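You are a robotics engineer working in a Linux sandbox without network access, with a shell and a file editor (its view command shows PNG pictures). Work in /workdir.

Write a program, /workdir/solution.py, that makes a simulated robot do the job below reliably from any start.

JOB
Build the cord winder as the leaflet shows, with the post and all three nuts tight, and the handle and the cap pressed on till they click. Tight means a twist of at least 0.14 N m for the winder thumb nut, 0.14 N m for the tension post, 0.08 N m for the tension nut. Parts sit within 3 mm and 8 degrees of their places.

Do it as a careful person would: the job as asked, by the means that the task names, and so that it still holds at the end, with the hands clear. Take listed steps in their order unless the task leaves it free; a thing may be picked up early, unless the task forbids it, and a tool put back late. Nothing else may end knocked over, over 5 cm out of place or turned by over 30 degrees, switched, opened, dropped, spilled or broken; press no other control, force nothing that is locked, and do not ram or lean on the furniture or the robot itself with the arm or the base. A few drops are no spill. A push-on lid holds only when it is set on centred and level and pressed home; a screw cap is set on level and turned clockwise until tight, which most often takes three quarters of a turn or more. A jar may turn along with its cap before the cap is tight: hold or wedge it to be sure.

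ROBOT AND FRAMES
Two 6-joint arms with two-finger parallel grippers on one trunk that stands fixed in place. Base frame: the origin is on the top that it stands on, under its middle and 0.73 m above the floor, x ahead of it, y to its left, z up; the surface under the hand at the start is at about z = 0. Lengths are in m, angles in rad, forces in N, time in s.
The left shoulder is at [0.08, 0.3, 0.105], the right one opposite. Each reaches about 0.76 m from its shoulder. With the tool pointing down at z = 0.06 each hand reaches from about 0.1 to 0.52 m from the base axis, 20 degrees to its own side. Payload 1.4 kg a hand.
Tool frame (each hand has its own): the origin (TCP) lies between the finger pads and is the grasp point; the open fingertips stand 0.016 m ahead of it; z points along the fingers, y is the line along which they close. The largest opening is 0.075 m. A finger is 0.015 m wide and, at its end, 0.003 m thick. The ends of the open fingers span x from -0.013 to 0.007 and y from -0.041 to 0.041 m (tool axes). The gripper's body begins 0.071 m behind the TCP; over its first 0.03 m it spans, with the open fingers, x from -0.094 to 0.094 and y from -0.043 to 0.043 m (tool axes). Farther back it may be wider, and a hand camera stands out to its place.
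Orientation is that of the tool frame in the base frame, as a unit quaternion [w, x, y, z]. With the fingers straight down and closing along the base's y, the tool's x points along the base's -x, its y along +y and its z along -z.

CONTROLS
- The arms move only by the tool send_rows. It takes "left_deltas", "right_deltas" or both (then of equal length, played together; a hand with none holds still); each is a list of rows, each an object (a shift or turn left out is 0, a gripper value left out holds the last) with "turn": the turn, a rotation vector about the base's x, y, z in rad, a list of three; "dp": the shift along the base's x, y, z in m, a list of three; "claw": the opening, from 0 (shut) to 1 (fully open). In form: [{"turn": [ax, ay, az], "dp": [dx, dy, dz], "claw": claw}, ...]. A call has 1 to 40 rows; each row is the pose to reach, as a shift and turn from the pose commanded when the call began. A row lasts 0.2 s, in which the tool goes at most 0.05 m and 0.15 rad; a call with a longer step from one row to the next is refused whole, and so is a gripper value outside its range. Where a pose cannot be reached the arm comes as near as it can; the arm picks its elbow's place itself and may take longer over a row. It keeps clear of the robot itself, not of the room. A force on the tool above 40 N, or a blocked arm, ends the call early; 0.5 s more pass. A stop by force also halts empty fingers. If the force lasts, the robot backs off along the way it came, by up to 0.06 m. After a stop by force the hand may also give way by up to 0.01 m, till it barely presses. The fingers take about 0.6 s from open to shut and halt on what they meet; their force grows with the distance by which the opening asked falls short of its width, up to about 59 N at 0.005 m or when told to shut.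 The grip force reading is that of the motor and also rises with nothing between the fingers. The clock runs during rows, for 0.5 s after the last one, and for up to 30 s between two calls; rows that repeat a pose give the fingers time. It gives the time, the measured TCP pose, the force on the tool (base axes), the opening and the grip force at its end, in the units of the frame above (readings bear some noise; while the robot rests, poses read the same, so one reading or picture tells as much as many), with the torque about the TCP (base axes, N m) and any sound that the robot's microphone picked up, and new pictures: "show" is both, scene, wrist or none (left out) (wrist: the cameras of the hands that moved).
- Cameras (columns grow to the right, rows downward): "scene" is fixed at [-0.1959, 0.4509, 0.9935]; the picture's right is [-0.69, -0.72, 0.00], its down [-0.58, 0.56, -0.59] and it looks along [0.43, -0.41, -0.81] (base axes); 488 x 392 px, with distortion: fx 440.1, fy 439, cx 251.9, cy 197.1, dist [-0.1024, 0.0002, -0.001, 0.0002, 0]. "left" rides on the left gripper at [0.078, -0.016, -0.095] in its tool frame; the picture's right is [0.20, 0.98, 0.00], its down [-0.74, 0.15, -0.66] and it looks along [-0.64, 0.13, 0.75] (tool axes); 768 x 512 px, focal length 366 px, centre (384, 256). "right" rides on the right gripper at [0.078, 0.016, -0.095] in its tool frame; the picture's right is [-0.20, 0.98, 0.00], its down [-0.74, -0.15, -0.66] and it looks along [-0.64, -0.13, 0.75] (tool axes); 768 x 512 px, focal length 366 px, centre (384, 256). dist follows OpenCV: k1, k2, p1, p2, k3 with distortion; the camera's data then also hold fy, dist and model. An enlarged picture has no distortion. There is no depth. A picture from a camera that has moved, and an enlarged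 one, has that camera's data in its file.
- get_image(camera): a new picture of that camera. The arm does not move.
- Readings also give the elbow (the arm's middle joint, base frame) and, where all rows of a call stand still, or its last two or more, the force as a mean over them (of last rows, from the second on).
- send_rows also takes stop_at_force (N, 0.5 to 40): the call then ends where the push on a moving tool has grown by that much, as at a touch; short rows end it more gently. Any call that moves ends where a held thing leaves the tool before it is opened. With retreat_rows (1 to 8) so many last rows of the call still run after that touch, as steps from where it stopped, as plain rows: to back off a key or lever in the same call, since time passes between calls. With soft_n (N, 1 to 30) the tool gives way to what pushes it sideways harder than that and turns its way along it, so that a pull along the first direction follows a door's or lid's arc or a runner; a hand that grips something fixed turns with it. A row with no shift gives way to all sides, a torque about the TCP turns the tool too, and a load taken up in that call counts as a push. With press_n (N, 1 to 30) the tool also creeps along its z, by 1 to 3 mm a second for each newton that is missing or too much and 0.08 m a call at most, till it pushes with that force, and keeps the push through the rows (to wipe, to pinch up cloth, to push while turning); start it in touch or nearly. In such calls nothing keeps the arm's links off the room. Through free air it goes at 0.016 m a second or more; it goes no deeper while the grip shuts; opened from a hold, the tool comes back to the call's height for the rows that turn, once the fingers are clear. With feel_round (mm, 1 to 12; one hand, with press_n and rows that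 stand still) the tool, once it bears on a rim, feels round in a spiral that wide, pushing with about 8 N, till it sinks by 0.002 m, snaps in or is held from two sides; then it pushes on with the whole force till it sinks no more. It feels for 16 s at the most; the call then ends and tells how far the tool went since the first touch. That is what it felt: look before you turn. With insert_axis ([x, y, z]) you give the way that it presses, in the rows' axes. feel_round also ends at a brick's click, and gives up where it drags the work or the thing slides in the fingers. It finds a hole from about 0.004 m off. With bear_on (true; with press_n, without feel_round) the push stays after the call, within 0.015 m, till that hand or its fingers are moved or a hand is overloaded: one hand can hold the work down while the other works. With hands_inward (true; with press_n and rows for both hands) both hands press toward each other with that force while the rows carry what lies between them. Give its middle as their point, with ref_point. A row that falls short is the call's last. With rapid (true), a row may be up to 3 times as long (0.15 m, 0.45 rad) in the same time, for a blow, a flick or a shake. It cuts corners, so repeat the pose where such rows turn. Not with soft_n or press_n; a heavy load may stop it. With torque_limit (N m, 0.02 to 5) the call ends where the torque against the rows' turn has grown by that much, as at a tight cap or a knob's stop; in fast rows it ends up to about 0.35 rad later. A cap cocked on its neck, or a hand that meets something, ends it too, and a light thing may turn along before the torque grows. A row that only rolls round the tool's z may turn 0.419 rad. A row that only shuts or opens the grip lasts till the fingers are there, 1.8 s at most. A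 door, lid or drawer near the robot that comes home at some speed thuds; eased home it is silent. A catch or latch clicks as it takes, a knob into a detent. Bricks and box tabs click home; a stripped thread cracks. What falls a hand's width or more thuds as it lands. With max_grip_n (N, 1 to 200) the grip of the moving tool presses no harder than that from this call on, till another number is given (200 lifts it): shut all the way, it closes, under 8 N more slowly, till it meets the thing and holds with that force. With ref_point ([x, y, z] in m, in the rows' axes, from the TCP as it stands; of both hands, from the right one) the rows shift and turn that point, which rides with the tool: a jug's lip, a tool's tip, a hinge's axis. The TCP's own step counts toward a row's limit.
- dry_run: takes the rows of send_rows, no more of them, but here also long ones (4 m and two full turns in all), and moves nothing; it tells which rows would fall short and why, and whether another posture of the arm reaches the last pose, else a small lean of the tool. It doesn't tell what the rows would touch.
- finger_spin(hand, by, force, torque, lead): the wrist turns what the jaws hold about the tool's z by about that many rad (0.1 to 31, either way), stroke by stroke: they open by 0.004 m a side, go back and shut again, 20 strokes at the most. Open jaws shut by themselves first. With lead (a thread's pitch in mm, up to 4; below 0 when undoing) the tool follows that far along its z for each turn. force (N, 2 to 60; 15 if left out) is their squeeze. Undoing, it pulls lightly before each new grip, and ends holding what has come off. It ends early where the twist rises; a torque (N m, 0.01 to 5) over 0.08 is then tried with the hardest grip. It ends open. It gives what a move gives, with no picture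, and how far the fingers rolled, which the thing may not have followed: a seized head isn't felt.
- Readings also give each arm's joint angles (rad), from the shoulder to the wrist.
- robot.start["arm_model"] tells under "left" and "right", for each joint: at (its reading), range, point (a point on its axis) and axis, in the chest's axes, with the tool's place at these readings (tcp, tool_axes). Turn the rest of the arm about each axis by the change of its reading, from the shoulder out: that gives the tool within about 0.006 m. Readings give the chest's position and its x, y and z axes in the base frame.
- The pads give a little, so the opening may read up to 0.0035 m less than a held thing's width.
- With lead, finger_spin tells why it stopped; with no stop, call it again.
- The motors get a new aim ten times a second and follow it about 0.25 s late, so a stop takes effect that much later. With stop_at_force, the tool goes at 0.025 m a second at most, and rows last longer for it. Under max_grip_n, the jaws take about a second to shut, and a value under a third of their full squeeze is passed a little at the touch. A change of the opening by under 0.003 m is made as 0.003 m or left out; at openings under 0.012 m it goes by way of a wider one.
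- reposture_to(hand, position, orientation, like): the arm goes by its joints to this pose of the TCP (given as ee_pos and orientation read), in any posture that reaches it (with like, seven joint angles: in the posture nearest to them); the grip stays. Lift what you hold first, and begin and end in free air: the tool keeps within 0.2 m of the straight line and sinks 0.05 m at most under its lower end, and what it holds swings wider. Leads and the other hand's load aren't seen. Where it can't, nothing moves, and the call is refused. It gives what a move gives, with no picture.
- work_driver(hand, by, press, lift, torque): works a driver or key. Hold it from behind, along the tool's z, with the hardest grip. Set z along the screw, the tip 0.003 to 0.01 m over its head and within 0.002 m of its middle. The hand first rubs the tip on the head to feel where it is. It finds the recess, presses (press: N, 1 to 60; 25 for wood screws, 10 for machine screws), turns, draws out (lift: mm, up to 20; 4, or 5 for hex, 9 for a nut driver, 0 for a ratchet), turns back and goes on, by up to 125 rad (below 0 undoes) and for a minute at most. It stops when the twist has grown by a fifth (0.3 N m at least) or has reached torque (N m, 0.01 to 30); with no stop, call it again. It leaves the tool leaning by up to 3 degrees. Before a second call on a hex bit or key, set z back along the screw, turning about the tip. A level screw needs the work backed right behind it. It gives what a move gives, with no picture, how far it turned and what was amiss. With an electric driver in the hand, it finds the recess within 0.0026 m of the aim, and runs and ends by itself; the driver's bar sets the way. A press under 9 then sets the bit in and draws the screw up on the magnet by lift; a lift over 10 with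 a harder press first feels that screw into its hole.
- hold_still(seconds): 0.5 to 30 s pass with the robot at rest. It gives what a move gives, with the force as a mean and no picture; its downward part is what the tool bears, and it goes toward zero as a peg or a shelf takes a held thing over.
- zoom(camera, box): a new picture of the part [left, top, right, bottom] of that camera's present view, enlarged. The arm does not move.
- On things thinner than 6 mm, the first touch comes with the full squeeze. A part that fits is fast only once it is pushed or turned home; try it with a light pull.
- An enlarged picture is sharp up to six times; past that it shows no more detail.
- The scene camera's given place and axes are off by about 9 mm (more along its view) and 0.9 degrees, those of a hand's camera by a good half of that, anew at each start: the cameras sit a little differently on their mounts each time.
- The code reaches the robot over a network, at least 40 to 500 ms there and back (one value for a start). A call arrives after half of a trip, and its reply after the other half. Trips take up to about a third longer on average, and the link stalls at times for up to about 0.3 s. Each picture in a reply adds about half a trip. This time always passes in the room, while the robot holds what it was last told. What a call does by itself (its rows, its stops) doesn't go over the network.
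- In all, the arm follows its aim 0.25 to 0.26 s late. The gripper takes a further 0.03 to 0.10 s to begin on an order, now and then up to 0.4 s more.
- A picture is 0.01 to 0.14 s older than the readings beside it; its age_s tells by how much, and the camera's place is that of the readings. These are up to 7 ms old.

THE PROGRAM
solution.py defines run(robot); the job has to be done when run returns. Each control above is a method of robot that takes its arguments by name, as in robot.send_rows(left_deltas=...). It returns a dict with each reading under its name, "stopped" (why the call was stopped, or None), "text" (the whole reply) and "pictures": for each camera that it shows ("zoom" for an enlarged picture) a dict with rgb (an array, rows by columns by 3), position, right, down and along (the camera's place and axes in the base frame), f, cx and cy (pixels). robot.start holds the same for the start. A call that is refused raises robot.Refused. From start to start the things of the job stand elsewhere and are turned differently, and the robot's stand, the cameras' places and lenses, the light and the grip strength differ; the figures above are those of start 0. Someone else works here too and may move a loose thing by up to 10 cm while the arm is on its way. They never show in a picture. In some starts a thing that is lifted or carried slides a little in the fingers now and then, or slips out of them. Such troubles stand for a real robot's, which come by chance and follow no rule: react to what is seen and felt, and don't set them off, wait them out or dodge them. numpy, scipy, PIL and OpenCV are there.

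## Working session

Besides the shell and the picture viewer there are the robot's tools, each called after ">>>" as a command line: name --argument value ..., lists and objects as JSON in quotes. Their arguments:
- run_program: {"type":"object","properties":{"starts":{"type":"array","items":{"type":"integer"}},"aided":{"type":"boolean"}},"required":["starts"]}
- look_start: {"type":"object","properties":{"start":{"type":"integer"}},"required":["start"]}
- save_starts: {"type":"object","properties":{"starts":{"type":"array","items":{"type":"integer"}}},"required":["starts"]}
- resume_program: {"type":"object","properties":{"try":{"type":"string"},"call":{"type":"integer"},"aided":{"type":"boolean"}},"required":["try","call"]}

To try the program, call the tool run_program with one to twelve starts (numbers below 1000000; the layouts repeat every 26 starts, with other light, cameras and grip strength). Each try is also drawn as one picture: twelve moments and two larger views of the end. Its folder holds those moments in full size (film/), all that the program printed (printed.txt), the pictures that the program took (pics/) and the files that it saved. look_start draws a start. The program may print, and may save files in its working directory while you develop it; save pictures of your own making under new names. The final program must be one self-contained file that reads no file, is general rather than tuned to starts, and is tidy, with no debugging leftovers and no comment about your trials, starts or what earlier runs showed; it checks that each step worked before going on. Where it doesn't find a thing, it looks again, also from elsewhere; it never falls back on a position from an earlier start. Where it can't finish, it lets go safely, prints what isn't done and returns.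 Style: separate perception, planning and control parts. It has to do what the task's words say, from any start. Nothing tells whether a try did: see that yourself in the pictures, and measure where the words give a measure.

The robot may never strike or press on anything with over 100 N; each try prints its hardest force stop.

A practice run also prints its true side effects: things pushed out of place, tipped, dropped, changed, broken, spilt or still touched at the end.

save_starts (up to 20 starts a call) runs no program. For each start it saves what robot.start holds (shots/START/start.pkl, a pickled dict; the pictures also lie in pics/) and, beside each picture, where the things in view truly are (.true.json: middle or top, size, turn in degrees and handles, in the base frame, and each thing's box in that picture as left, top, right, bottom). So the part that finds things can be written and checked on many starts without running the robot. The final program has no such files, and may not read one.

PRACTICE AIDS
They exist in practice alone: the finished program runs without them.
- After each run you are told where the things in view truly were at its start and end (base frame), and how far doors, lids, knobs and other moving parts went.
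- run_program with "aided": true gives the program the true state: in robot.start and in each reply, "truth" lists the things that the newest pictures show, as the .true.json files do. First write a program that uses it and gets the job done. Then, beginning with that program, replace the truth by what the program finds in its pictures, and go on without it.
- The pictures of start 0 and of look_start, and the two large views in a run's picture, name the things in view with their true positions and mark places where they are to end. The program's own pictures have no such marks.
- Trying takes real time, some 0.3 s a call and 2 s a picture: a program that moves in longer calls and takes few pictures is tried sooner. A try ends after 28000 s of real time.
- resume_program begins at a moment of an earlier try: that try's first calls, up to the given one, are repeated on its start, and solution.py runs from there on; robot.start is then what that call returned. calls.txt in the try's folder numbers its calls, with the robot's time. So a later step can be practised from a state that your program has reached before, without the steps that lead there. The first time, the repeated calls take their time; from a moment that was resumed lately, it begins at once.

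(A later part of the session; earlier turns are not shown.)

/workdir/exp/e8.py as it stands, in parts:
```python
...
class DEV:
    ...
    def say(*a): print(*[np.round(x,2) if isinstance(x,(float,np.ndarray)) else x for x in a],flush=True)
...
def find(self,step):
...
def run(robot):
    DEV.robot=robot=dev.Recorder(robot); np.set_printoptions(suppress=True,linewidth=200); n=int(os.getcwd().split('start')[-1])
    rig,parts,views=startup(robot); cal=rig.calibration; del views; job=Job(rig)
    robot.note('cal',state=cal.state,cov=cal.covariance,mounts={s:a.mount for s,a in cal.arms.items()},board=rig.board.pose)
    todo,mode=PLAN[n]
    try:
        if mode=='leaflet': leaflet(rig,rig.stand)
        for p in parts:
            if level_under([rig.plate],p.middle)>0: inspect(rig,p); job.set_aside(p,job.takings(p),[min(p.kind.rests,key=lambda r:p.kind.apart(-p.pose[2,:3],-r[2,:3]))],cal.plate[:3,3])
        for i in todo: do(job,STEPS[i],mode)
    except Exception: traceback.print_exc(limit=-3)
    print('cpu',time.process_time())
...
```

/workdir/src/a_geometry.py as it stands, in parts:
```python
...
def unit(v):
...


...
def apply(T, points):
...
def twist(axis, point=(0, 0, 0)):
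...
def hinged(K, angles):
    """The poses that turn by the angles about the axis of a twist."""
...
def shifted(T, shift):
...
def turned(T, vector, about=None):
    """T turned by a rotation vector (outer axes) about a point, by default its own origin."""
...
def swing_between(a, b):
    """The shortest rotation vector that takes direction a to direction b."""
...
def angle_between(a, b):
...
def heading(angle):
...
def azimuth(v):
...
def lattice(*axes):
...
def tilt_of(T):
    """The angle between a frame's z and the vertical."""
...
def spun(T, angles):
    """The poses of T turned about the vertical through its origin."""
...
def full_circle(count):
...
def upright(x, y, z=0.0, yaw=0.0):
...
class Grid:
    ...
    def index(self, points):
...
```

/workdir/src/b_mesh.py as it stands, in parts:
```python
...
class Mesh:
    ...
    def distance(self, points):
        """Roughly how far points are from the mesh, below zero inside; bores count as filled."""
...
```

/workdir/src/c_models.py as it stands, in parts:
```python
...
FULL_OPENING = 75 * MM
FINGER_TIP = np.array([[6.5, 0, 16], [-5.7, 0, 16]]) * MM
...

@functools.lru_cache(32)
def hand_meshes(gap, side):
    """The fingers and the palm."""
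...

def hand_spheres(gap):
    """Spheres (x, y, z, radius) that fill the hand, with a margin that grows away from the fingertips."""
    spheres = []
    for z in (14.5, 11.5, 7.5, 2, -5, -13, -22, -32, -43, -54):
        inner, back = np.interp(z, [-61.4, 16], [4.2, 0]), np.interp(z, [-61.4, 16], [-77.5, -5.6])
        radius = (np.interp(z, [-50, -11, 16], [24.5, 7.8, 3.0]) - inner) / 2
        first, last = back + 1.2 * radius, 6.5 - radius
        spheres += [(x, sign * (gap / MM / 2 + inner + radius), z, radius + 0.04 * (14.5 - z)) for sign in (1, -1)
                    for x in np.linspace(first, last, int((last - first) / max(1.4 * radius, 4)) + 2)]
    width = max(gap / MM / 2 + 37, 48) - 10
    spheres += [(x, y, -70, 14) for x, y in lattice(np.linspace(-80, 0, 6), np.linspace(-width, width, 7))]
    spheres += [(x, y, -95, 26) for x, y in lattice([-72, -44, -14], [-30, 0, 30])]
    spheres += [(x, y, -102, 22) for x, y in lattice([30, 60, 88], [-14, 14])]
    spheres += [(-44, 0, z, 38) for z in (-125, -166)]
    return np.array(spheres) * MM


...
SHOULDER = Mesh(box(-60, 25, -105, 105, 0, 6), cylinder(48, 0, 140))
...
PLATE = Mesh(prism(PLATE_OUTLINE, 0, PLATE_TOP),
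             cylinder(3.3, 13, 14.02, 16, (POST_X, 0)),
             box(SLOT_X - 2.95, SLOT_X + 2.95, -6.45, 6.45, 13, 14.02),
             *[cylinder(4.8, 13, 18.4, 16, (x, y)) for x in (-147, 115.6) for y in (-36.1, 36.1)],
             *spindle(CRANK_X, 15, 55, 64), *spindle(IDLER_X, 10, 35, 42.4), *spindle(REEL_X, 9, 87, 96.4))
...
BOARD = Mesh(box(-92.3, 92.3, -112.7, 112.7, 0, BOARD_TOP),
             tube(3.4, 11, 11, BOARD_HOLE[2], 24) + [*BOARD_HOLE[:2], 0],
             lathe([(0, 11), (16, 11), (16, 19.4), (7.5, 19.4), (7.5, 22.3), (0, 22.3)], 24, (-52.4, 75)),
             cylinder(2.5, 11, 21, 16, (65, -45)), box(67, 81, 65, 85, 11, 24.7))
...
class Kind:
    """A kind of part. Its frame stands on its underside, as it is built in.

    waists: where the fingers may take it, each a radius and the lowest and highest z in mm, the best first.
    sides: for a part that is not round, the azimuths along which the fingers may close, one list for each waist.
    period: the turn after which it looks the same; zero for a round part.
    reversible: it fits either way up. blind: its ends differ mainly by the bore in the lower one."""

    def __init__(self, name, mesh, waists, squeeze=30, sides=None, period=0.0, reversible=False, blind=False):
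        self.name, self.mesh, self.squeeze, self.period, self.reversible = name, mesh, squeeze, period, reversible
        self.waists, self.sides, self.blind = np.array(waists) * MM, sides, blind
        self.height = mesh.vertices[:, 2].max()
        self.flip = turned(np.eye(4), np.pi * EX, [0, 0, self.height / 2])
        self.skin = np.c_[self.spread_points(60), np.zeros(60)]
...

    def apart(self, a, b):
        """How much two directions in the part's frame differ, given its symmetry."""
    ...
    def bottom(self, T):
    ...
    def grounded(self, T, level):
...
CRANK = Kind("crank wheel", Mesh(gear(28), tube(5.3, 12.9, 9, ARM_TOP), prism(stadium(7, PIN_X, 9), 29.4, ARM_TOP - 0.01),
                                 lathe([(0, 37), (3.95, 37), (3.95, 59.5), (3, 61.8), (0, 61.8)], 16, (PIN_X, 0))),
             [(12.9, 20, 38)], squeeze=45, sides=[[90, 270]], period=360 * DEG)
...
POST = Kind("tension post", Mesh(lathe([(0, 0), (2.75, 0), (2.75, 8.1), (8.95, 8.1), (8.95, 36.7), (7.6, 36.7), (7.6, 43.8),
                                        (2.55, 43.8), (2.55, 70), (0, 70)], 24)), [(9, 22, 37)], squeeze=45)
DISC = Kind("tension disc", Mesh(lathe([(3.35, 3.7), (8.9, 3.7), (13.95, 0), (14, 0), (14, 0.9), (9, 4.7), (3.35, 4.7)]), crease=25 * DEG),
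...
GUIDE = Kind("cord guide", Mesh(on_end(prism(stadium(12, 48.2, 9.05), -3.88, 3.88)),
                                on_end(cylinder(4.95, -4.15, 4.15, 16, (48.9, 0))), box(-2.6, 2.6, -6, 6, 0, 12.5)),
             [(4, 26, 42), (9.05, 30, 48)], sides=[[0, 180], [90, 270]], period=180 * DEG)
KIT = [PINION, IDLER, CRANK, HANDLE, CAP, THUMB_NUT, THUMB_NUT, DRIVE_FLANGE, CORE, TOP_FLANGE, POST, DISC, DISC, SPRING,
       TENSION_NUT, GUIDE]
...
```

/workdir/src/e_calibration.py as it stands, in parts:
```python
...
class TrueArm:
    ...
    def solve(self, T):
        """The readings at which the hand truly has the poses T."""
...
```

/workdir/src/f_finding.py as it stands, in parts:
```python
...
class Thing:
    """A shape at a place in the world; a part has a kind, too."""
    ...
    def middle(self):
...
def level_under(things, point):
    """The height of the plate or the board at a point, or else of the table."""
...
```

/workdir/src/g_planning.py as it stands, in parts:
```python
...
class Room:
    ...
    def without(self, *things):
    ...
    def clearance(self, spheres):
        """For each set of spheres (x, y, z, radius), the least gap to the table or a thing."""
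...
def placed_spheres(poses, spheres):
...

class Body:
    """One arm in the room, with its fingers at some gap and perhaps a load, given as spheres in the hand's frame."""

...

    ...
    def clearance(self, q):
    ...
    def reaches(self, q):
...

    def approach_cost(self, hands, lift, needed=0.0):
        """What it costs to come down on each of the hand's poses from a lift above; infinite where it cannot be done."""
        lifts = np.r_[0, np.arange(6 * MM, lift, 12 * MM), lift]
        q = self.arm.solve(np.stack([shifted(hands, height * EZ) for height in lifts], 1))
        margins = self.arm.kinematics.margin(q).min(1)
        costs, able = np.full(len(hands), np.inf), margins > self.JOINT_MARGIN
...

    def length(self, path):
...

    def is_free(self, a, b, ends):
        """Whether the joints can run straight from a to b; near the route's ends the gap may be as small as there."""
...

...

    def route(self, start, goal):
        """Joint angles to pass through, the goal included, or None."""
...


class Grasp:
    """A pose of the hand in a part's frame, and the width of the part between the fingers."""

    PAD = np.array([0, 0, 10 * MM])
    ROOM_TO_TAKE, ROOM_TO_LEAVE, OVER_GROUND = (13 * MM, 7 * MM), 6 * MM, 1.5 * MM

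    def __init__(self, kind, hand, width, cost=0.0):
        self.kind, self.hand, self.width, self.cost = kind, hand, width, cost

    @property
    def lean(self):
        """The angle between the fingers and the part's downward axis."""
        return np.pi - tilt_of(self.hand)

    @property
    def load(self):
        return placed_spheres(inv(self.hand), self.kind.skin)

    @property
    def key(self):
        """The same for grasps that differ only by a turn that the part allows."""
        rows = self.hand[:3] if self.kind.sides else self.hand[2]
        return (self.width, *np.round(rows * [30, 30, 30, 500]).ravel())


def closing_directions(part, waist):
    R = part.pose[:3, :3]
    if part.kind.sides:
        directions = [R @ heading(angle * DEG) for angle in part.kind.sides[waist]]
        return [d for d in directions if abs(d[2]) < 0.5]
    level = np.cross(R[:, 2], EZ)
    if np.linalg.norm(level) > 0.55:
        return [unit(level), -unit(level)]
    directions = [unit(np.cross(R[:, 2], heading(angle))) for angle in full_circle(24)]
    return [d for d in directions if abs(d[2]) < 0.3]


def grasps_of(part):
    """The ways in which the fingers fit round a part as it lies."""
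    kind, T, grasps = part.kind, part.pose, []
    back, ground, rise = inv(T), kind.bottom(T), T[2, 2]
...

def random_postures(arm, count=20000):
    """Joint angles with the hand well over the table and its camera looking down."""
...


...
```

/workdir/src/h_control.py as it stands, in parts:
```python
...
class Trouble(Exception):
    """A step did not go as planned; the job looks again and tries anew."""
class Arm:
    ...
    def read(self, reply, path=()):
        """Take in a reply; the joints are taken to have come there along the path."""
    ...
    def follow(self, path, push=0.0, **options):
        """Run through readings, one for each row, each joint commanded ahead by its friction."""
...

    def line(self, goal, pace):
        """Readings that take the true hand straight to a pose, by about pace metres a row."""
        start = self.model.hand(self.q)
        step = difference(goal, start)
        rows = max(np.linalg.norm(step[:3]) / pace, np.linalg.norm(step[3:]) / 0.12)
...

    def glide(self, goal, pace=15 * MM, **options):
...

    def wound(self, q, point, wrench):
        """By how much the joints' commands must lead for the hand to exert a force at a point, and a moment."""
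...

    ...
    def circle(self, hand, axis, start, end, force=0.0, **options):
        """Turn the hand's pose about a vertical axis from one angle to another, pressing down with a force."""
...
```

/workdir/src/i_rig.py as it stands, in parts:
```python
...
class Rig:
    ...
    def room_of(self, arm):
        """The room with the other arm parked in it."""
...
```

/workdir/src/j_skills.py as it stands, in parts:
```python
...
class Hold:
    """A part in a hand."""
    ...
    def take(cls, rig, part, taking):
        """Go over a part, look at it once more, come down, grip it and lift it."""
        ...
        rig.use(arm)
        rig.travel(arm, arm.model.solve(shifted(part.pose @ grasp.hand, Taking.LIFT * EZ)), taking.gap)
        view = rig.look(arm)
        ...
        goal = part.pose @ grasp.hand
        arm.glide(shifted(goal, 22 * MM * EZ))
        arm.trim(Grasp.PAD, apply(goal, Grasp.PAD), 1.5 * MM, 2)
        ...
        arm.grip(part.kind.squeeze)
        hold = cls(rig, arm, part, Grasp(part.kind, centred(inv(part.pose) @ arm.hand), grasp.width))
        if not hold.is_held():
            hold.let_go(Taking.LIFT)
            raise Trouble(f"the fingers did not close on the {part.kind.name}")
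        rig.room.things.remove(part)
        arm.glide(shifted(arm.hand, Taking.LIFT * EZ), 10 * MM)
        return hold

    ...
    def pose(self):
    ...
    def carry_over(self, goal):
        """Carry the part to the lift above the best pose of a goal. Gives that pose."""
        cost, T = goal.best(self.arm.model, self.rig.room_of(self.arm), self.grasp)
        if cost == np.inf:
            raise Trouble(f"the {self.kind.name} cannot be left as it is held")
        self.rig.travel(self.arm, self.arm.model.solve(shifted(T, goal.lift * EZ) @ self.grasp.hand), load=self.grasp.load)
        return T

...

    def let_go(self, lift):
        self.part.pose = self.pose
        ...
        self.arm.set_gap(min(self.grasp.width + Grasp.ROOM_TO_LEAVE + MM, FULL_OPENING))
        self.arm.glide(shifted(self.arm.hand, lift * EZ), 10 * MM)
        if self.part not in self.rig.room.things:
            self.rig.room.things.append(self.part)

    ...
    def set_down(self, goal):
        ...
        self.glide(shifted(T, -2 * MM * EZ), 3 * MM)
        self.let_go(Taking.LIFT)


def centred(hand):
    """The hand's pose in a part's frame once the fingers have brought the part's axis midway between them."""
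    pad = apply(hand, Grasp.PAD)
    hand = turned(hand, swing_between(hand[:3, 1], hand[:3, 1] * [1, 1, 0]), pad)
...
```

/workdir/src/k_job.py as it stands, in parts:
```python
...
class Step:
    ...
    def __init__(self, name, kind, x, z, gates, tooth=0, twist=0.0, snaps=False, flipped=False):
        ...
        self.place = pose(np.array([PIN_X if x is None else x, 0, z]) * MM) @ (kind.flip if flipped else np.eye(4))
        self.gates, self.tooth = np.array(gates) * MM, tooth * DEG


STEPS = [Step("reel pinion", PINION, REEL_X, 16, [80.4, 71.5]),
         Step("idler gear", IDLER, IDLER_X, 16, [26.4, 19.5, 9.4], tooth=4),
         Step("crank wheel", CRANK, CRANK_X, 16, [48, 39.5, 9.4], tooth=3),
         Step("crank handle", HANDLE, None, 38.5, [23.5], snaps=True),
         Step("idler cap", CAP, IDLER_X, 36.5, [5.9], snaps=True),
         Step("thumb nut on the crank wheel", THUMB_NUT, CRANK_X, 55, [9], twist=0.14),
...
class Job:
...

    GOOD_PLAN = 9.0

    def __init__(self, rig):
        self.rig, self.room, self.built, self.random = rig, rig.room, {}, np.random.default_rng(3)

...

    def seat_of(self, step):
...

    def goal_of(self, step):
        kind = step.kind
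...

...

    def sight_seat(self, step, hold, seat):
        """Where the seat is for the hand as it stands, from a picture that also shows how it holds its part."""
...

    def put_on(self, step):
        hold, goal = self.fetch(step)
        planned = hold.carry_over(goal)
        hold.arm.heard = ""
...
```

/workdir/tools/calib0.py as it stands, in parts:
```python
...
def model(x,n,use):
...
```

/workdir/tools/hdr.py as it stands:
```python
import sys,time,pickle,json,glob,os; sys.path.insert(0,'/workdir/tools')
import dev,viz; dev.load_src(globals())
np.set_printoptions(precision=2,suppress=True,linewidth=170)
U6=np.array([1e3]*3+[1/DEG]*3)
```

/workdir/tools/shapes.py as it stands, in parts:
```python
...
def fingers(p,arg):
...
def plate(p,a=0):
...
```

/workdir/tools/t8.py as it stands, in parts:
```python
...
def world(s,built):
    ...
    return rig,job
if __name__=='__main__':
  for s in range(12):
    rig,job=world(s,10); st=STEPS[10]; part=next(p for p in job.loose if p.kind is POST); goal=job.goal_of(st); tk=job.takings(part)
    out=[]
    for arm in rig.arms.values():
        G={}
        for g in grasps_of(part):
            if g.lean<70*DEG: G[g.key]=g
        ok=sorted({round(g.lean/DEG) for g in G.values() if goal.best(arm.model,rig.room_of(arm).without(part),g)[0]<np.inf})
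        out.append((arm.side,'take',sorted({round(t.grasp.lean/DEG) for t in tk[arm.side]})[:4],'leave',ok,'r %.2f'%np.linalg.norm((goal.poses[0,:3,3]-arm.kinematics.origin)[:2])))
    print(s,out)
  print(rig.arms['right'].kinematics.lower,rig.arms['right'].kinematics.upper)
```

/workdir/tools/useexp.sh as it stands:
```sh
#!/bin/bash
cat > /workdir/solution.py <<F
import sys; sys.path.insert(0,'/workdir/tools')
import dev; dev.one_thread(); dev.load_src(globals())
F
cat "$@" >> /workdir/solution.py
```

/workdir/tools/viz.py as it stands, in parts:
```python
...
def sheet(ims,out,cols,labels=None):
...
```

```bash
cd /workdir && python3 - <<'E'
p='src/g_planning.py'; s=open(p).read()
a=s.index('class Grasp:'); b=s.index('def random_postures')
new='''class Grasp:
    """A pose of the hand in a part's frame, and the width of the part between the fingers."""

    PAD = np.array([0, 0, 10 * MM])
    ROOM_TO_TAKE, ROOM_TO_LEAVE, OVER_GROUND = (13 * MM, 7 * MM), 6 * MM, 1.5 * MM

    def __init__(self, kind, hand, width, cost=0.0):
        self.kind, self.hand, self.width, self.cost = kind, hand, width, cost

    @property
    def lean(self):
        """The angle between the fingers and the part's downward axis."""
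        return np.pi - tilt_of(self.hand)

    @property
    def span(self):
        """The gap that open fingers need; more than the width where they stand askew to the part."""
        return self.width + 22 * MM * (abs(self.hand[2, 1]) > 0.2)

    @property
    def load(self):
        return placed_spheres(inv(self.hand), self.kind.skin)

    @property
    def key(self):
        """The same for grasps that differ only by a turn that the part allows."""
        rows = self.hand[:3] if self.kind.sides else self.hand[2]
        return (self.width, *np.round(rows * [15, 15, 15, 300]).ravel())

    def closed(self, hand=None):
        """The grasp once the fingers, from this or another pose, have brought the part's axis midway between them."""
        hand = self.hand if hand is None else hand
        pad = apply(hand, self.PAD)
        hand = turned(hand, swing_between(hand[:3, 1], hand[:3, 1] * [1, 1, 0]), pad)
        return Grasp(self.kind, shifted(hand, -(pad @ hand[:3, 1]) * hand[:3, 1]), self.width, self.cost)


def closing_directions(part, waist, awkward):
    R = part.pose[:3, :3]
    if part.kind.sides:
        directions = [R @ heading(angle * DEG) for angle in part.kind.sides[waist]]
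        return [d for d in directions if abs(d[2]) < 0.5]
    level = np.cross(R[:, 2], EZ)
    if np.linalg.norm(level) > 0.55:
        variants = lattice([0, 30, -30], [0, 18, -18]) * DEG if awkward else [(0, 0)]
        return [rot(skew * EZ) @ rot(roll * R[:, 2]) @ unit(sign * level) for sign in (1, -1) for skew, roll in variants]
    directions = [unit(np.cross(R[:, 2], heading(angle))) for angle in full_circle(24)]
    return [d for d in directions if abs(d[2]) < 0.3]


def grasps_of(part, awkward=False):
    """The ways in which the fingers fit round a part as it lies; the awkward ones turn it as they close."""
    kind, T, grasps = part.kind, part.pose, []
    back, ground, rise = inv(T), kind.bottom(T), T[2, 2]
    for waist, (radius, low, high) in enumerate(kind.waists):
        heights = [low + 6 * MM] if rise > 0.8 else [high - 6 * MM] if rise < -0.8 else np.linspace(low + 5 * MM, high - 3 * MM, 3)
        for closing in closing_directions(part, waist, awkward):
            down = -T[:3, 2] * np.sign(rise) if abs(rise) > 0.8 else unit(closing * closing[2] - EZ)
            for lean in np.array([0, 8, 16, 24, 32, 37, 41, 45, -8, -16, -24, -32, -37, -41]) * DEG:
                along = rot(closing * lean) @ down
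                R = np.c_[np.cross(closing, along), closing, along]
                for height in heights:
                    hand = back @ pose(apply(T, height * EZ) - R @ Grasp.PAD, R)
                    if rise > 0.6:
                        hand = shifted(hand, max(low - apply(hand, FINGER_TIP)[:, 2].min(), 0) * EZ)
                    lowest = apply(T @ hand, FINGER_TIP)[:, 2].min() - abs(closing[2]) * (radius + 8 * MM)
                    hand = shifted(hand, max(ground + Grasp.OVER_GROUND - lowest, 0) * back[:3, 2])
                    cost = 2.0 * waist + (lean / (50 * DEG)) ** 2 + 6 * abs(closing[2]) + 4 * abs(hand[2, 1])
                    grasps.append(Grasp(kind, hand, 2 * radius, cost))
    return grasps


class Taking:
    """A grasp that an arm can come down on, with the gap to which it opens."""

    LIFT = 35 * MM

    def __init__(self, arm, grasp, gap, cost):
        self.arm, self.grasp, self.gap, self.cost = arm, grasp, gap, cost


def takings_of(arm, room, part, grasps):
    """The grasps that the arm can make, the cheapest first."""
    found = []
    for span in {grasp.span for grasp in grasps}:
        waiting = [grasp for grasp in grasps if grasp.span == span]
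        for extra, spare in enumerate(Grasp.ROOM_TO_TAKE):
            if not waiting:
                break
            gap = min(span + spare, FULL_OPENING)
            hands = part.pose @ np.array([grasp.hand for grasp in waiting])
            costs = Body(arm, room.without(part), gap).approach_cost(hands, Taking.LIFT)
            for i in np.flatnonzero(costs < np.inf):
                if part.mesh.distance(apply(waiting[i].hand, hand_spheres(gap)[:, :3])).min() < 1.5 * MM:
                    costs[i] = np.inf
            found += [Taking(arm, g, gap, g.cost + cost + 1.5 * extra) for g, cost in zip(waiting, costs) if cost < np.inf]
            waiting = [g for g, cost in zip(waiting, costs) if cost > 2]
    return sorted(found, key=lambda taking: taking.cost)


class Goal:
    """Poses in which a part may be left, each with a cost, and the lift from which it has to come down on them."""

    def __init__(self, poses, costs, lift):
        self.poses, self.costs, self.lift = poses, np.broadcast_to(costs, len(poses)), lift

    def best(self, arm, room, grasp, needed=0.0):
        """The cost and the pose of the best way to leave a part so held, with a gap that is needed to other things."""
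        hands = self.poses @ grasp.hand
        leans = np.pi - tilt_of(hands)
        costs = np.where(leans < 65 * DEG, self.costs + 2 * (leans / (50 * DEG)) ** 2, np.inf)
        body, least, best = Body(arm, room, grasp.width + Grasp.ROOM_TO_LEAVE), np.inf, None
        for batch in np.array_split(np.argsort(costs), len(costs) // 60 + 1):
            batch = batch[costs[batch] < least]
            if len(batch):
                totals = costs[batch] + body.approach_cost(hands[batch], self.lift, needed)
                if totals.min() < least:
                    least, best = totals.min(), self.poses[batch[totals.argmin()]]
        return least, best


def free_spots(room, ground, arms, part, count=8):
    """Roomy places within the outline of ground points that one of the arms reaches with ease, and their costs."""
    faces = ConvexHull(ground[:, :2]).equations
    spots = lattice(np.arange(0.1, 0.62, 0.02), np.arange(-0.56, 0.57, 0.02), [8 * MM])
    spots = spots[(spots[:, :2] @ faces[:, :2].T + faces[:, 2]).max(1) < 0]
    gaps = room.gaps(spots, np.linalg.norm(part.mesh.vertices[:, :2], axis=1).max(), 70 * MM)
    costs = np.where(gaps > 14 * MM, (1 - gaps / (70 * MM)) ** 2 * 6, np.inf) + np.linalg.norm(spots - part.middle, axis=1)
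    strains = [((np.linalg.norm((spots - arm.kinematics.origin)[:, :2], axis=1) - 0.31) / 0.14) ** 4 for arm in arms]
    costs, chosen = costs + np.min(strains, 0), []
    ranks = costs + 2.0 * (np.max(strains, 0) > 1.5)
    while len(chosen) < count and ranks.min() < 14:
        chosen.append((spots[ranks.argmin()] * [1, 1, 0], costs[ranks.argmin()]))
        distances = np.linalg.norm(spots - spots[ranks.argmin()], axis=1)
        ranks = np.where(distances < 0.05, np.inf, ranks + 1.5 * (distances < 0.15))
    return chosen


class Layover:
    """Places on the table where a part can be left in some of its rests, each with a cost."""

    TURNS = hinged(twist(EZ), full_circle(12))

    def __init__(self, kind, rests, spots):
        self.kind, self.rests = kind, [self.settled(kind, rest) for rest in rests]
        self.places = np.array([shifted(self.TURNS, spot) for spot, _ in spots]).reshape(-1, 4, 4)
        self.costs = [np.repeat([cost for _, cost in spots], len(self.TURNS)) for _ in rests]

    @staticmethod
    def settled(kind, T):
        """The pose on the table with its middle over the origin and, if the part is round, its axis leaning toward x."""
        if not kind.sides:
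            T = turned(T, -azimuth(T[:3, 2]) * EZ)
        return kind.grounded(shifted(T, -apply(T, kind.mesh.centre)), 0.0)

    def look_ahead(self, rooms, goal_for):
        """Add to each place what it costs to take the part on from there; rooms holds the room of each arm."""
        for rest, costs in zip(self.rests, self.costs):
            grasps = {grasp.key: grasp for grasp in grasps_of(Thing(self.kind.mesh, rest, self.kind))}.values()
            onward = np.full(len(costs), np.inf)
            for arm, room in rooms.items():
                ways = [(g.cost + goal_for(g).best(arm, room, g)[0], g) for g in grasps]
                for cost, g in sorted((way for way in ways if way[0] < np.inf), key=lambda way: way[0])[:10]:
                    body = Body(arm, room, min(g.width + Grasp.ROOM_TO_TAKE[0], FULL_OPENING))
                    onward = np.minimum(onward, cost + body.approach_cost(self.places @ rest @ g.hand, Taking.LIFT, MM))
            onward = onward.reshape(-1, len(self.TURNS))
            if abs(rest[2, 2]) > 0.98 and not self.kind.sides:
                onward[:] = onward.min(1, keepdims=True)
            costs += (onward + sum(np.isinf(np.roll(onward, step, 1)) for step in (1, -1))).ravel()
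        return self

    def goal_for(self, grasp):
        """The poses for a part so held: in a rest, or so near it that it drops into it."""
        kind, closing, poses, totals = self.kind, grasp.hand[:3, 1], [np.eye(4)[None]], [[np.inf]]
        for rest, costs in zip(self.rests, self.costs):
            tilts = [tilt_of(rest), np.pi - tilt_of(rest)][:1 + kind.reversible]
            downs = [-rest[2, :3]] if kind.sides else [rot(unit(closing * [1, 1, 0]) * sign * tilt) @ -EZ for tilt in tilts
                                                       for sign in ((1, -1) if np.sin(tilt) > 0.1 else (1,))]
            for down in downs:
                lean = angle_between(down, grasp.hand[:3, 2])
                for slack in () if abs(down @ closing) > 0.2 or lean > 60 * DEG else (0, 4, -4, 8, -8) if lean > 35 * DEG else (0,):
                    T = pose(rotation=rot(swing_between(rot(closing * slack * DEG) @ down, -EZ)))
                    if angle_between(T[:3, :3] @ grasp.hand[:3, 2], -EZ) < min(lean + 1e-3, 52 * DEG):
                        poses.append(self.places @ self.settled(kind, T))
                        totals.append(costs + (slack / 5) ** 2)
        return Goal(np.concatenate(poses), np.concatenate(totals), Taking.LIFT)


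def plan_transfer(rooms, takings, goal_for):
    """The cheapest of the takings, counting the way to leave the part; goal_for gives the Goal for a grasp."""
    best, least, known = None, np.inf, {}
    for taking in takings:
        if taking.cost >= least:
            break
        held = taking.grasp.closed()
        key = taking.arm.side, held.key
        if key not in known:
            known[key] = goal_for(held).best(taking.arm, rooms[taking.arm], held)[0]
        if taking.cost + known[key] < least:
            best, least = taking, taking.cost + known[key]
    return least, best


def plan_fetching(rooms, part, takings, goal_for, spots):
    """The first move on the way to a goal: a taking, and the layover on the table that it leads to, if one is needed."""
    rests = [rest for rest in part.kind.rests if tilt_of(rest) < tilt_of(part.pose) + 25 * DEG or part.kind.reversible]
    plans, layover = [], None
    for moves in range(1, 5):
        cost, taking = plan_transfer(rooms, takings, goal_for)
        plans.append((cost + 2 * moves, taking, layover))
        if min(plan[0] for plan in plans) < 7 + 6 * moves or not takings or not spots or moves == 4:
            break
        layover = Layover(part.kind, rests, spots).look_ahead(rooms, goal_for)
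        goal_for = layover.goal_for
    return min(plans, key=lambda plan: plan[0])


'''
s=s[:a]+new+s[b:]
open(p,'w').write(s)

p='src/c_models.py'; s=open(p).read()
s=s.replace('def hand_spheres(gap):','@functools.lru_cache(32)\ndef hand_spheres(gap):')
open(p,'w').write(s)

p='src/j_skills.py'; s=open(p).read()
s=s.replace("hold = cls(rig, arm, part, Grasp(part.kind, centred(inv(part.pose) @ arm.hand), grasp.width))","hold = cls(rig, arm, part, grasp.closed(inv(part.pose) @ arm.hand))")
s=s.replace("""        cost, T = goal.best(self.arm.model, self.rig.room_of(self.arm), self.grasp)
        if cost == np.inf:""","""        cost, T = goal.best(self.arm.model, self.rig.room_of(self.arm), self.grasp)
        if cost == np.inf:
            cost, T = goal.best(self.arm.model, self.rig.room_of(self.arm), self.grasp, -3 * MM)
        if cost == np.inf:""")
s=s[:s.index('\n\ndef centred(hand)')]
open(p,'w').write(s)

p='src/k_job.py'; s=open(p).read()
a=s.index('    def goal_of('); b=s.index('    def sight_seat(')
new='''    def goal_of(self, step, grasp):
        """The ways to put a step's part, so held, in its place; one to be pressed or screwed is best held from above."""
        kind = step.kind
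        turns = np.pi + np.arange(-75, 76, 7.5) * DEG if kind is CRANK else np.array([0, np.pi]) if kind is GUIDE else full_circle(24)
        costs = 3 * np.abs(turns - np.pi) * (kind is CRANK) + 2.0 * (step.fastens and grasp.lean > 10 * DEG)
        return Goal(spun(self.seat_of(step), turns), costs, step.gates[0] + 9 * MM)

    def rooms(self, part):
        return {arm.model: self.rig.room_of(arm).without(part) for arm in self.rig.arms.values()}

    def takings(self, part, awkward=False):
        grasps = grasps_of(part, awkward)
        found = [taking for arm, room in self.rooms(part).items() for taking in takings_of(arm, room, part, grasps)]
        if not found and not awkward:
            return self.takings(part, True)
        return sorted(found, key=lambda taking: taking.cost)

    def spots(self, part):
        ground = np.vstack([apply(thing.pose, thing.mesh.vertices) for thing in self.room.things
                            if thing.kind or thing.mesh in (PLATE, BOARD, SHOULDER)])
        return free_spots(self.room.without(part), ground, list(self.rooms(part)), part)

    def set_aside(self, part):
        """Move a part to a roomy place, turning it no further from upright than it is."""
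        rests = [rest for rest in part.kind.rests if tilt_of(rest) < tilt_of(part.pose) + 25 * DEG]
        layover = Layover(part.kind, rests, self.spots(part))
        _, taking = plan_transfer(self.rooms(part), self.takings(part), layover.goal_for)
        if taking:
            hold = Hold.take(self.rig, part, taking)
            hold.set_down(layover.goal_for(hold.grasp))
        return taking is not None

    def fetch(self, step):
        """Take the step's part so that it can be put in its place, first turning it or moving it nearer if need be."""
        for _ in range(6):
            part = self.find(step)
            goal_for = functools.partial(self.goal_of, step)
            cost, taking, layover = plan_fetching(self.rooms(part), part, self.takings(part), goal_for, self.spots(part))
            DEV.say(' plan %.1f' % cost, taking and (taking.arm.side, round(taking.grasp.lean / DEG)), 'layover' if layover else '')  #DEV
            if taking is None:
                raise Trouble(f"the {step.kind.name} cannot be taken as it lies")
            hold = Hold.take(self.rig, part, taking)
            if layover is None:
                return hold
            hold.set_down(layover.goal_for(hold.grasp))
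        raise Trouble(f"the {step.kind.name} cannot be brought the right way up")

'''
s=s[:a]+new+s[b:]
s=s.replace("""        hold, goal = self.fetch(step)
""","""        hold = self.fetch(step)
        goal = self.goal_of(step, hold.grasp)
""")
s=s.replace("""        self.gates, self.tooth = np.array(gates) * MM, tooth * DEG
""","""        self.gates, self.tooth, self.fastens = np.array(gates) * MM, tooth * DEG, bool(twist or snaps)
""")
s=s.replace("    GOOD_PLAN = 9.0\n\n","")
open(p,'w').write(s)
p='exp/e8.py'; s=open(p).read()
s=s.replace("job.set_aside(p,job.takings(p),[min(p.kind.rests,key=lambda r:p.kind.apart(-p.pose[2,:3],-r[2,:3]))],cal.plate[:3,3])","job.set_aside(p)")
open(p,'w').write(s)

p='tools/t8.py'; s=open(p).read()
s=s[:s.index("if __name__")]+'''if __name__=='__main__':
  print({k.name:[round(tilt_of(r)/DEG) for r in k.rests] for k in KIT})
  rng=np.random.default_rng(int(sys.argv[1]))
  for s in range(12):
    rig,job=world(s,0); out=[]
    for p in job.loose: p.pose=turned(p.pose,EZ*rng.uniform(0,6.3)*(abs(p.pose[2,2])<.9),p.middle)
    for st in STEPS:
        part=min([p for p in job.loose if p.kind is st.kind],key=lambda p:-p.pose[2,2]*st.place[2,2]); t0=time.time()
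        tk=job.takings(part); c,t,lay=plan_fetching(job.rooms(part),part,tk,functools.partial(job.goal_of,st),job.spots(part)); dt=time.time()-t0
        if c>7 or dt>2: out.append('%s%s %.0f%s (%.0fs)'%(st.kind.name.split()[-1],'' if tk else '[no take]',c,'L' if lay else '',dt))
        part.pose=job.seat_of(st)@upright(0,0,0,np.pi*(st.kind is CRANK)); job.built[st]=part
    print(s,'; '.join(out),flush=True)
'''
open(p,'w').write(s)
E
time python3 tools/t8.py 0
```

```text
{'reel pinion': [0, 99, 180], 'idler gear': [0, 180, 90], 'crank wheel': [0, 131, 131, 153, 153, 158, 131, 131, 131, 76, 76], 'crank handle': [0, 90, 180], 'idler cap': [0, 180, 90], 'thumb nut': [0, 180, 45, 90], 'drive flange': [0, 180, 90], 'reel core': [0, 90], 'top flange': [0, 180, 90], 'tension post': [0, 90, 180], 'tension disc': [0, 180], 'tension spring': [0, 90], 'tension nut': [0, 180, 90, 48], 'cord guide': [0, 90, 90, 90, 90]}
0 post 7 (0s)
1 handle 8 (0s); post[no take] inf (0s); guide[no take] inf (0s); nut[no take] inf (0s)
2 handle 7 (0s); post[no take] inf (0s); spring[no take] inf (0s); guide[no take] inf (0s)
3 handle 9 (0s); post 10L (2s); guide[no take] inf (0s)
4 handle 7 (0s); post 12L (2s)
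5 handle 9L (2s); post[no take] inf (0s); spring 11L (2s)
6 handle 7 (0s); nut[no take] inf (0s); post 9L (2s); guide[no take] inf (0s)
7 nut 15L (2s); post 12 (0s); guide[no take] inf (0s)
8 handle 9 (0s); post 10L (2s)
9 handle 9 (0s); nut[no take] inf (0s); post 8 (0s); nut[no take] inf (0s)
10 handle 7 (0s); flange[no take] inf (0s); guide[no take] inf (0s)
11 flange[no take] inf (0s); nut 16L (7s); post 10L (1s); guide[no take] inf (0s)
real	1m21.933s
user	1m19.437s
sys	0m0.426s
```

```bash
cd /workdir && cat > tools/t9.py <<'E'
exec(open('tools/t8.py').read().split("if __name__")[0])
import viz
def topview(things,k=420):
    im=np.full((int(.95*k),int(1.5*k),3),40,np.uint8); px=lambda P:np.c_[(.65-P[:,1])*k,(.85-P[:,0])*k].astype(np.int32)
    for y in(.3,-.3):
        for r in(.5,.6,.66): cv2.circle(im,tuple(px(np.array([[.08,y]]))[0].tolist()),int(r*k),(90,90,90),1)
    for t in sorted(things,key=lambda t:t.kind is not None):
        if t.mesh is BEHIND_LEAFLET: continue
        for s in t.mesh.solids:
            cv2.polylines(im,[cv2.convexHull(px(apply(t.pose,s.reshape(-1,3)*MM)))],True,(0,255,255) if t.kind else (200,150,100),1)
        if t.kind: cv2.putText(im,t.kind.name.split()[-1][:4] if 'flange' not in t.kind.name else t.kind.name[0]+'fl',tuple((px(t.middle[None])[0]+[6,0]).tolist()),0,.33,(255,255,255),1)
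    return im
if __name__=='__main__':
    S=[1,2,6,9,10,11]; viz.sheet([topview(world(s,0)[0].room.things) for s in S],'v/top.png',2,S)
E
python3 tools/t9.py
```

```text
(no output)
```

View /workdir/v/top.png

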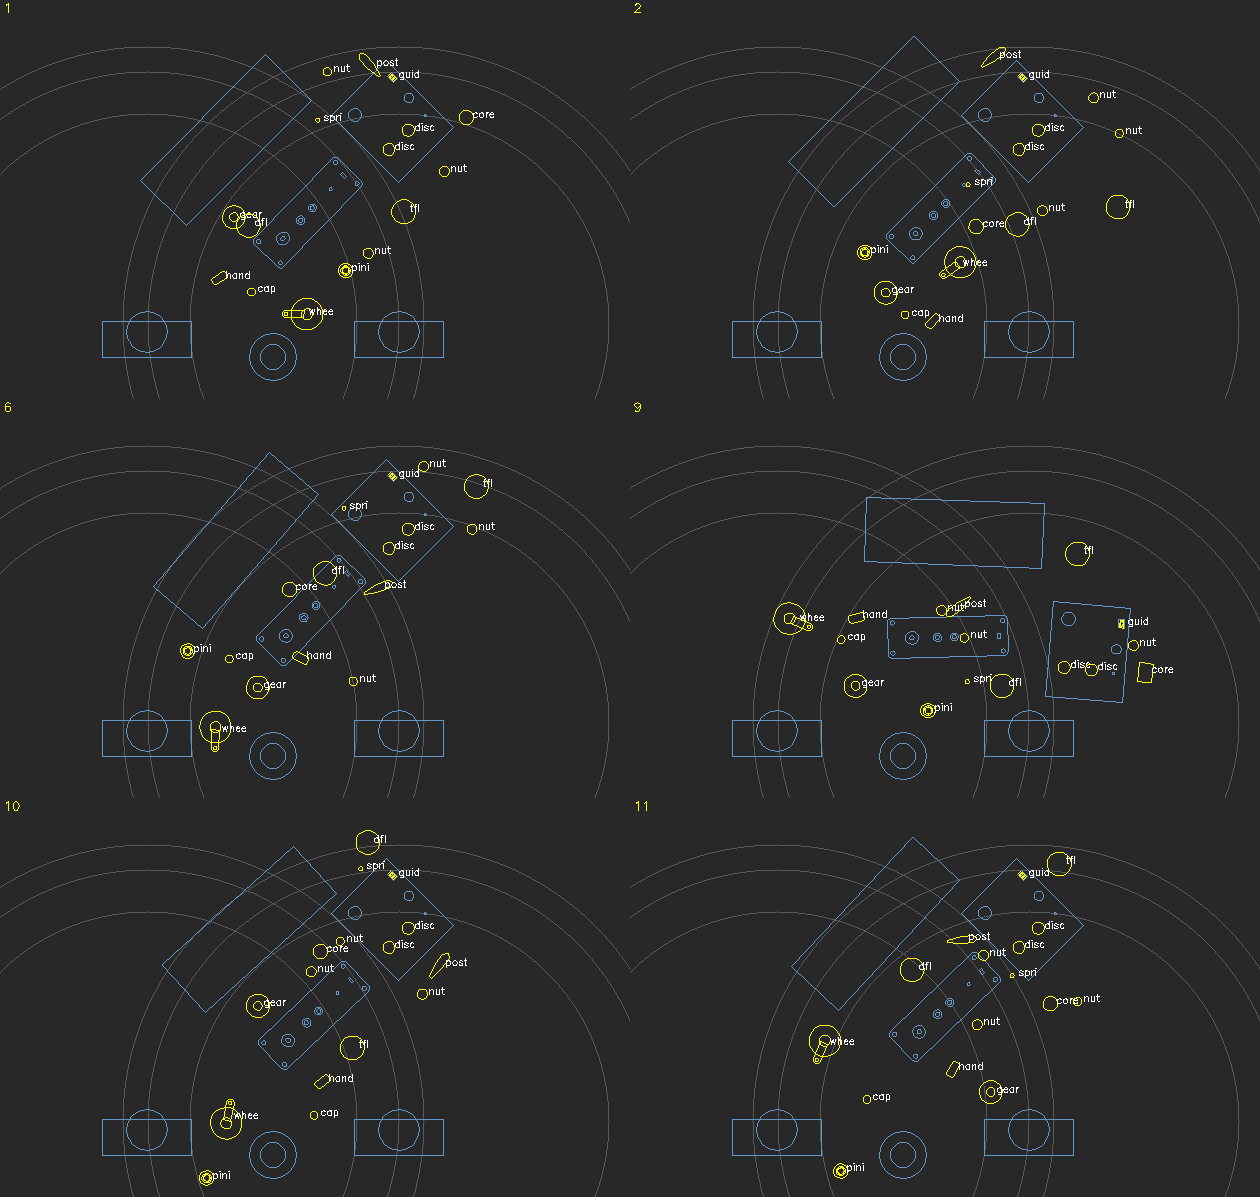

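```bash
cd /workdir && python3 - <<'E'
p='src/g_planning.py'; s=open(p).read()
s=s.replace('''    def approach_cost(self, hands, lift, needed=0.0):
        """What it costs to come down on each of the hand's poses from a lift above; infinite where it cannot be done."""
        lifts = np.r_[0, np.arange(6 * MM, lift, 12 * MM), lift]
        q = self.arm.solve(np.stack([shifted(hands, height * EZ) for height in lifts], 1))
''','''    def approach_cost(self, hands, lift, draw=0.0, needed=0.0):
        """What it costs to come to each of the hand's poses, along the fingers by draw and then down by lift.

        It is infinite where it cannot be done."""
        way = [backed_off(hands, height) for height in (0, *np.arange(6 * MM, lift, 12 * MM), lift)]
        way += [backed_off(hands, lift, share * draw) for share in (0.5, 1) if draw]
        q = self.arm.solve(np.stack(way, 1))
''')
s=s.replace('''class Body:
''','''def backed_off(hand, lift, draw=0.0):
    """A hand's pose raised by lift and drawn back along its fingers."""
    return shifted(hand, lift * EZ - draw * hand[..., :3, 2])


class Body:
''')
s=s.replace("    LIFT = 35 * MM\n","    LIFT, DRAW = 15 * MM, 23 * MM\n")
s=s.replace("approach_cost(hands, Taking.LIFT)","approach_cost(hands, Taking.LIFT, Taking.DRAW)")
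s=s.replace("body.approach_cost(hands[batch], self.lift, needed)","body.approach_cost(hands[batch], self.lift, needed=needed)")
s=s.replace("body.approach_cost(self.places @ rest @ g.hand, Taking.LIFT, MM))","body.approach_cost(self.places @ rest @ g.hand, Taking.LIFT, Taking.DRAW, MM))")
s=s.replace("np.concatenate(totals), Taking.LIFT)","np.concatenate(totals), self.LIFT)")
s=s.replace("    TURNS = hinged(twist(EZ), full_circle(12))\n","    TURNS, LIFT = hinged(twist(EZ), full_circle(12)), 35 * MM\n")
s=s.replace("np.array([0, 8, 16, 24, 32, 37, 41, 45, -8, -16, -24, -32, -37, -41]) * DEG","np.array([0, 8, 16, 24, 30, 34, 38, 41, 45, 50, 56, -8, -16, -24, -32, -37, -41, -46, -52]) * DEG")
s=s.replace("    rests = [rest for rest in part.kind.rests if tilt_of(rest) < tilt_of(part.pose) + 25 * DEG or part.kind.reversible]\n","")
s=s.replace("Layover(part.kind, rests, spots).look_ahead","Layover(part, spots).look_ahead")
s=s.replace('''    def __init__(self, kind, rests, spots):
        self.kind, self.rests = kind, [self.settled(kind, rest) for rest in rests]
''','''    def __init__(self, part, spots):
        self.kind = kind = part.kind
        rests = [rest for rest in kind.rests if kind.stands or abs(rest[2, 2]) < 0.9]
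        most = max(tilt_of(part.pose), min(tilt_of(rest) for rest in rests)) + 25 * DEG
        self.rests = [self.settled(kind, rest) for rest in rests if tilt_of(rest) < most]
''').replace("len(self.TURNS)) for _ in rests]","len(self.TURNS)) for _ in self.rests]")
s=s.replace('"""Places on the table where a part can be left in some of its rests, each with a cost."""','"""Places on the table where a part can be left, no further from upright than it is, each with a cost."""')
open(p,'w').write(s)
p='src/c_models.py'; s=open(p).read()
s=s.replace("reversible=False, blind=False):","reversible=False, blind=False, stands=True):")
s=s.replace("self.waists, self.sides, self.blind = np.array(waists) * MM, sides, blind","self.waists, self.sides, self.blind, self.stands = np.array(waists) * MM, sides, blind, stands")
s=s.replace('''its ends differ mainly by the bore in the lower one."""''','''its ends differ mainly by the bore in the lower one.
    stands: it can be left standing on the table."""''')
s=s.replace("[(9, 22, 37)], squeeze=45)","[(9, 22, 37), (9, 8, 22)], squeeze=45, stands=False)")
s=s.replace("period=180 * DEG)","period=180 * DEG, stands=False)")
open(p,'w').write(s)
p='src/k_job.py'; s=open(p).read()
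s=s.replace('''        """Move a part to a roomy place, turning it no further from upright than it is."""
        rests = [rest for rest in part.kind.rests if tilt_of(rest) < tilt_of(part.pose) + 25 * DEG]
        layover = Layover(part.kind, rests, self.spots(part))
''','''        """Move a part to a roomy place. Tells whether it could be done."""
        layover = Layover(part, self.spots(part))
''')
open(p,'w').write(s)
p='src/j_skills.py'; s=open(p).read()
s=s.replace("arm.model.solve(shifted(part.pose @ grasp.hand, Taking.LIFT * EZ))","arm.model.solve(backed_off(part.pose @ grasp.hand, Taking.LIFT, Taking.DRAW))")
s=s.replace("arm.glide(shifted(goal, 22 * MM * EZ))","arm.glide(backed_off(goal, Taking.LIFT + 2 * MM), 10 * MM)")
s=s.replace("            hold.let_go(Taking.LIFT)\n","            hold.let_go(Taking.LIFT, Taking.DRAW)\n")
s=s.replace("        arm.glide(shifted(arm.hand, Taking.LIFT * EZ), 10 * MM)\n","        arm.withdraw(Taking.LIFT, Taking.DRAW)\n")
s=s.replace("def let_go(self, lift):","def let_go(self, lift, draw=0.0):").replace("        self.arm.glide(shifted(self.arm.hand, lift * EZ), 10 * MM)\n","        self.arm.withdraw(lift, draw)\n")
s=s.replace("        self.let_go(Taking.LIFT)\n","        self.let_go(goal.lift)\n")
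open(p,'w').write(s)
p='src/h_control.py'; s=open(p).read()
s=s.replace('''    def line(self, goal, pace):
        """Readings that take the true hand straight to a pose, by about pace metres a row."""
        start = self.model.hand(self.q)
''','''    def line(self, goal, pace, start=None):
        """Readings that take the true hand straight to a pose, by about pace metres a row."""
        start = self.model.hand(self.q) if start is None else start
''')
s=s.replace('''    def wound(self''','''    def withdraw(self, lift, draw=0.0):
        """Rise straight, then draw back along the fingers."""
        top = backed_off(self.hand, lift)
        self.follow([*self.line(top, 10 * MM), *(self.line(backed_off(top, 0, draw), 15 * MM, top) if draw else ())])

    def wound(self''')
open(p,'w').write(s)
p='tools/t8.py'; s=open(p).read()
s=s.replace("    for st in STEPS:\n        part=min","    for p in job.loose:\n        if level_under([t for t in rig.room.things if t.mesh is PLATE],p.middle):\n            lay=Layover(p,job.spots(p)); c,t=plan_transfer(job.rooms(p),job.takings(p),lay.goal_for); out.append('clear %s %.0f'%(p.kind.name.split()[-1],c))\n            if t: g=t.grasp.closed(); p.pose=lay.goal_for(g).best(t.arm,job.rooms(p)[t.arm],g)[1]\n    for st in STEPS:\n        part=min")
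s=s.replace("if c>7 or dt>2:","if c>9 or dt>2 or st.kind is GUIDE:").replace("  print({k.name","  0 and print({k.name")
open(p,'w').write(s)
E
time python3 tools/t8.py 0
```

```text
0 guide 3 (0s)
1 handle inf (7s); post[no take] inf (0s); guide 5 (0s)
2 clear spring 1; post[no take] inf (0s); guide 6 (0s)
3 handle 11 (0s); post inf (1s); guide inf (13s)
4 clear flange 2; post 12L (1s); guide 3 (0s)
5 clear post 2; handle 10L (4s); spring 11L (3s); guide 3 (0s)
6 clear flange 1; post 14L (2s); guide 5 (0s)
7 clear post 2; nut 13L (3s); guide 6 (0s)
8 clear core 1; post inf (2s); guide 3 (0s)
9 clear nut 1; nut[no take] inf (0s); guide 3 (0s)
10 flange[no take] inf (0s); guide 5 (0s)
11 nut 16L (8s); post 14L (1s); guide 6 (0s)
real	1m59.779s
user	1m56.257s
sys	0m0.614s
```

```bash
cd /workdir && python3 - <<'E'
p='exp/e8.py'; s=open(p).read()
s=s[:s.index('PLAN={')]+"PLAN={0:(A,'leaflet'),2:(A,'spin'),3:(B,'spin'),4:([5,9]+B,'strip'),5:(B,'own'),7:(A,'own'),10:(B,'own'),11:([0,6,7,8,9]+B,'own')}\n"
open(p,'w').write(s)
E
time python3 tools/fake.py exp/e8.py 0 0 'range(9,16)' 2>&1 | grep -v -E "gate|stroke|twist|press |back|after|hover| on " | head -60; tools/useexp.sh exp/common.py exp/e8.py
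```

```text
 inspect thumb nut sup 0.80 tilt 0.0 z -0.0
 plan 4.4 ('right', 8) 
 arcs [[-6.3  -2.2 ]
 [-0.1   4.1 ]
 [ 6.15  6.25]] own
tension post
 inspect tension post sup 0.80 tilt 90.0 z 0.0
 plan 10.5 ('right', 82) layover
 inspect tension post sup 0.80 tilt 90.1 z -5.5
 plan inf None 
  File "<string>", line 71, in do
  File "/workdir/src/k_job.py", line 114, in put_on
    hold = self.fetch(step)
  File "/workdir/src/k_job.py", line 91, in fetch
    raise Trouble(f"the {step.kind.name} cannot be taken as it lies")
Trouble: the tension post cannot be taken as it lies
cpu 5.740907533
238 2217
         3587169 function calls (3575648 primitive calls) in 4.954 seconds

real	0m5.822s
user	0m5.716s
sys	0m0.124s
```

```bash
cd /workdir && python3 - <<'E'
p='src/j_skills.py'; s=open(p).read()
s=s.replace("        self.let_go(goal.lift)\n","        self.let_go(goal.lift)\n        self.part.pose = self.kind.grounded(self.part.pose, 0.0)\n")
open(p,'w').write(s)
E
time python3 tools/fake.py exp/e8.py 0 0 'range(9,16)' 2>&1 | grep -v -E "gate|stroke|twist|press |back|after|hover| on " | head -60
```

```text
 inspect thumb nut sup 0.80 tilt 0.0 z -0.0
 plan 4.4 ('right', 8) 
 arcs [[-6.3  -2.2 ]
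 [-0.1   4.1 ]
 [ 6.15  6.25]] own
tension post
 inspect tension post sup 0.80 tilt 90.0 z 0.0
 plan 10.5 ('right', 82) layover
 inspect tension post sup 0.80 tilt 90.1 z 0.0
 plan 6.7 ('right', 44) 
  released 
  File "<string>", line 73, in do
  File "<string>", line 42, in regrasp
  File "/workdir/src/i_rig.py", line 49, in travel
    raise Trouble(f"there is no free way for the {arm.side} arm")
Trouble: there is no free way for the right arm
cpu 7.494445875
257 2316
         4070581 function calls (4059043 primitive calls) in 6.736 seconds

real	0m7.722s
user	0m7.548s
sys	0m0.135s
```

```bash
cd /workdir && python3 - <<'E'
p='src/g_planning.py'; s=open(p).read()
a=s.index('    def is_free('); b=s.index('    def route(')
s=s[:a]+'''    def is_free(self, a, b, ends, growth=0.15):
        """Whether the joints can run straight from a to b; near some ends the gap may be as small as it is there."""
        q = np.linspace(a, b, int(self.length([a, b]) / (12 * MM)) + 2)
        needed = np.full(len(q), self.MARGIN)
        for end, gap in ends:
            needed = np.minimum(needed, gap - 1.5 * MM + growth * np.linalg.norm((q - end) * self.LEVERS, axis=1))
        return (self.clearance(q) >= needed).all()

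    def ways_out(self, q, ends):
        """Free ways from q: straight up, and from there on toward the folded pose. Their tops join the ends."""
        ways, rise, here = [], [q], [(q, self.clearance(q))]
        for lift in (0, 25, 50, 75, 110):
            top = self.arm.solve(shifted(self.arm.hand(q), lift * MM * EZ)) if lift else q
            if lift and not (self.reaches(top) and self.is_free(q, top, here, 0.0)):
                break
            rise = [q, top] if lift else rise
            ways.append(rise)
            ends.append((top, self.clearance(top)))
            for share in (0.35, 0.7, 1.0):
                folded = top + share * np.r_[0, self.HIGH - top[1:5], 0]
                if not self.is_free(top, folded, ends):
                    break
                ways.append([*rise, folded])
        return ways

'''+s[b:]
open(p,'w').write(s)
E
time python3 tools/fake.py exp/e8.py 0 0 'range(9,16)' 2>&1 | grep -v -E "gate|stroke|twist|press |back|after|hover| on " | tail -n +8| head -60
```

```text
 plan 10.5 ('right', 82) layover
 inspect tension post sup 0.80 tilt 90.1 z -0.0
 plan 6.7 ('right', 44) 
  released 
  regrasped 
 arcs [[-6.3  -4.95]
 [-3.95 -3.95]
 [-2.9  -2.9 ]
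 [-0.85  1.35]
 [ 2.35  2.35]
 [ 3.35  3.35]
 [ 5.4   6.25]] own
lower tension disc
 inspect tension disc sup 0.80 tilt 0.0 z 17.6
 plan 2.5 ('right', 8) 
upper tension disc
 inspect tension disc sup 0.80 tilt 180.0 z 20.6
 plan 2.5 ('right', 172) 
tension spring
 inspect tension spring sup 0.80 tilt 0.0 z 0.3
 plan 2.8 ('right', 8) 
cord guide
 inspect cord guide sup 0.80 tilt 0.0 z 12.4
 plan 2.5 ('right', 8) 
tension nut
 inspect tension nut sup 0.80 tilt 0.0 z 0.5
 plan 2.5 ('right', 8) 
 arcs [[-6.3  -4.2 ]
 [-2.2   2.05]
 [ 4.1   6.25]] own
cpu 13.031632751
660 5326
         8172398 function calls (8160103 primitive calls) in 12.365 seconds

real	0m13.230s
user	0m12.965s
sys	0m0.235s
```

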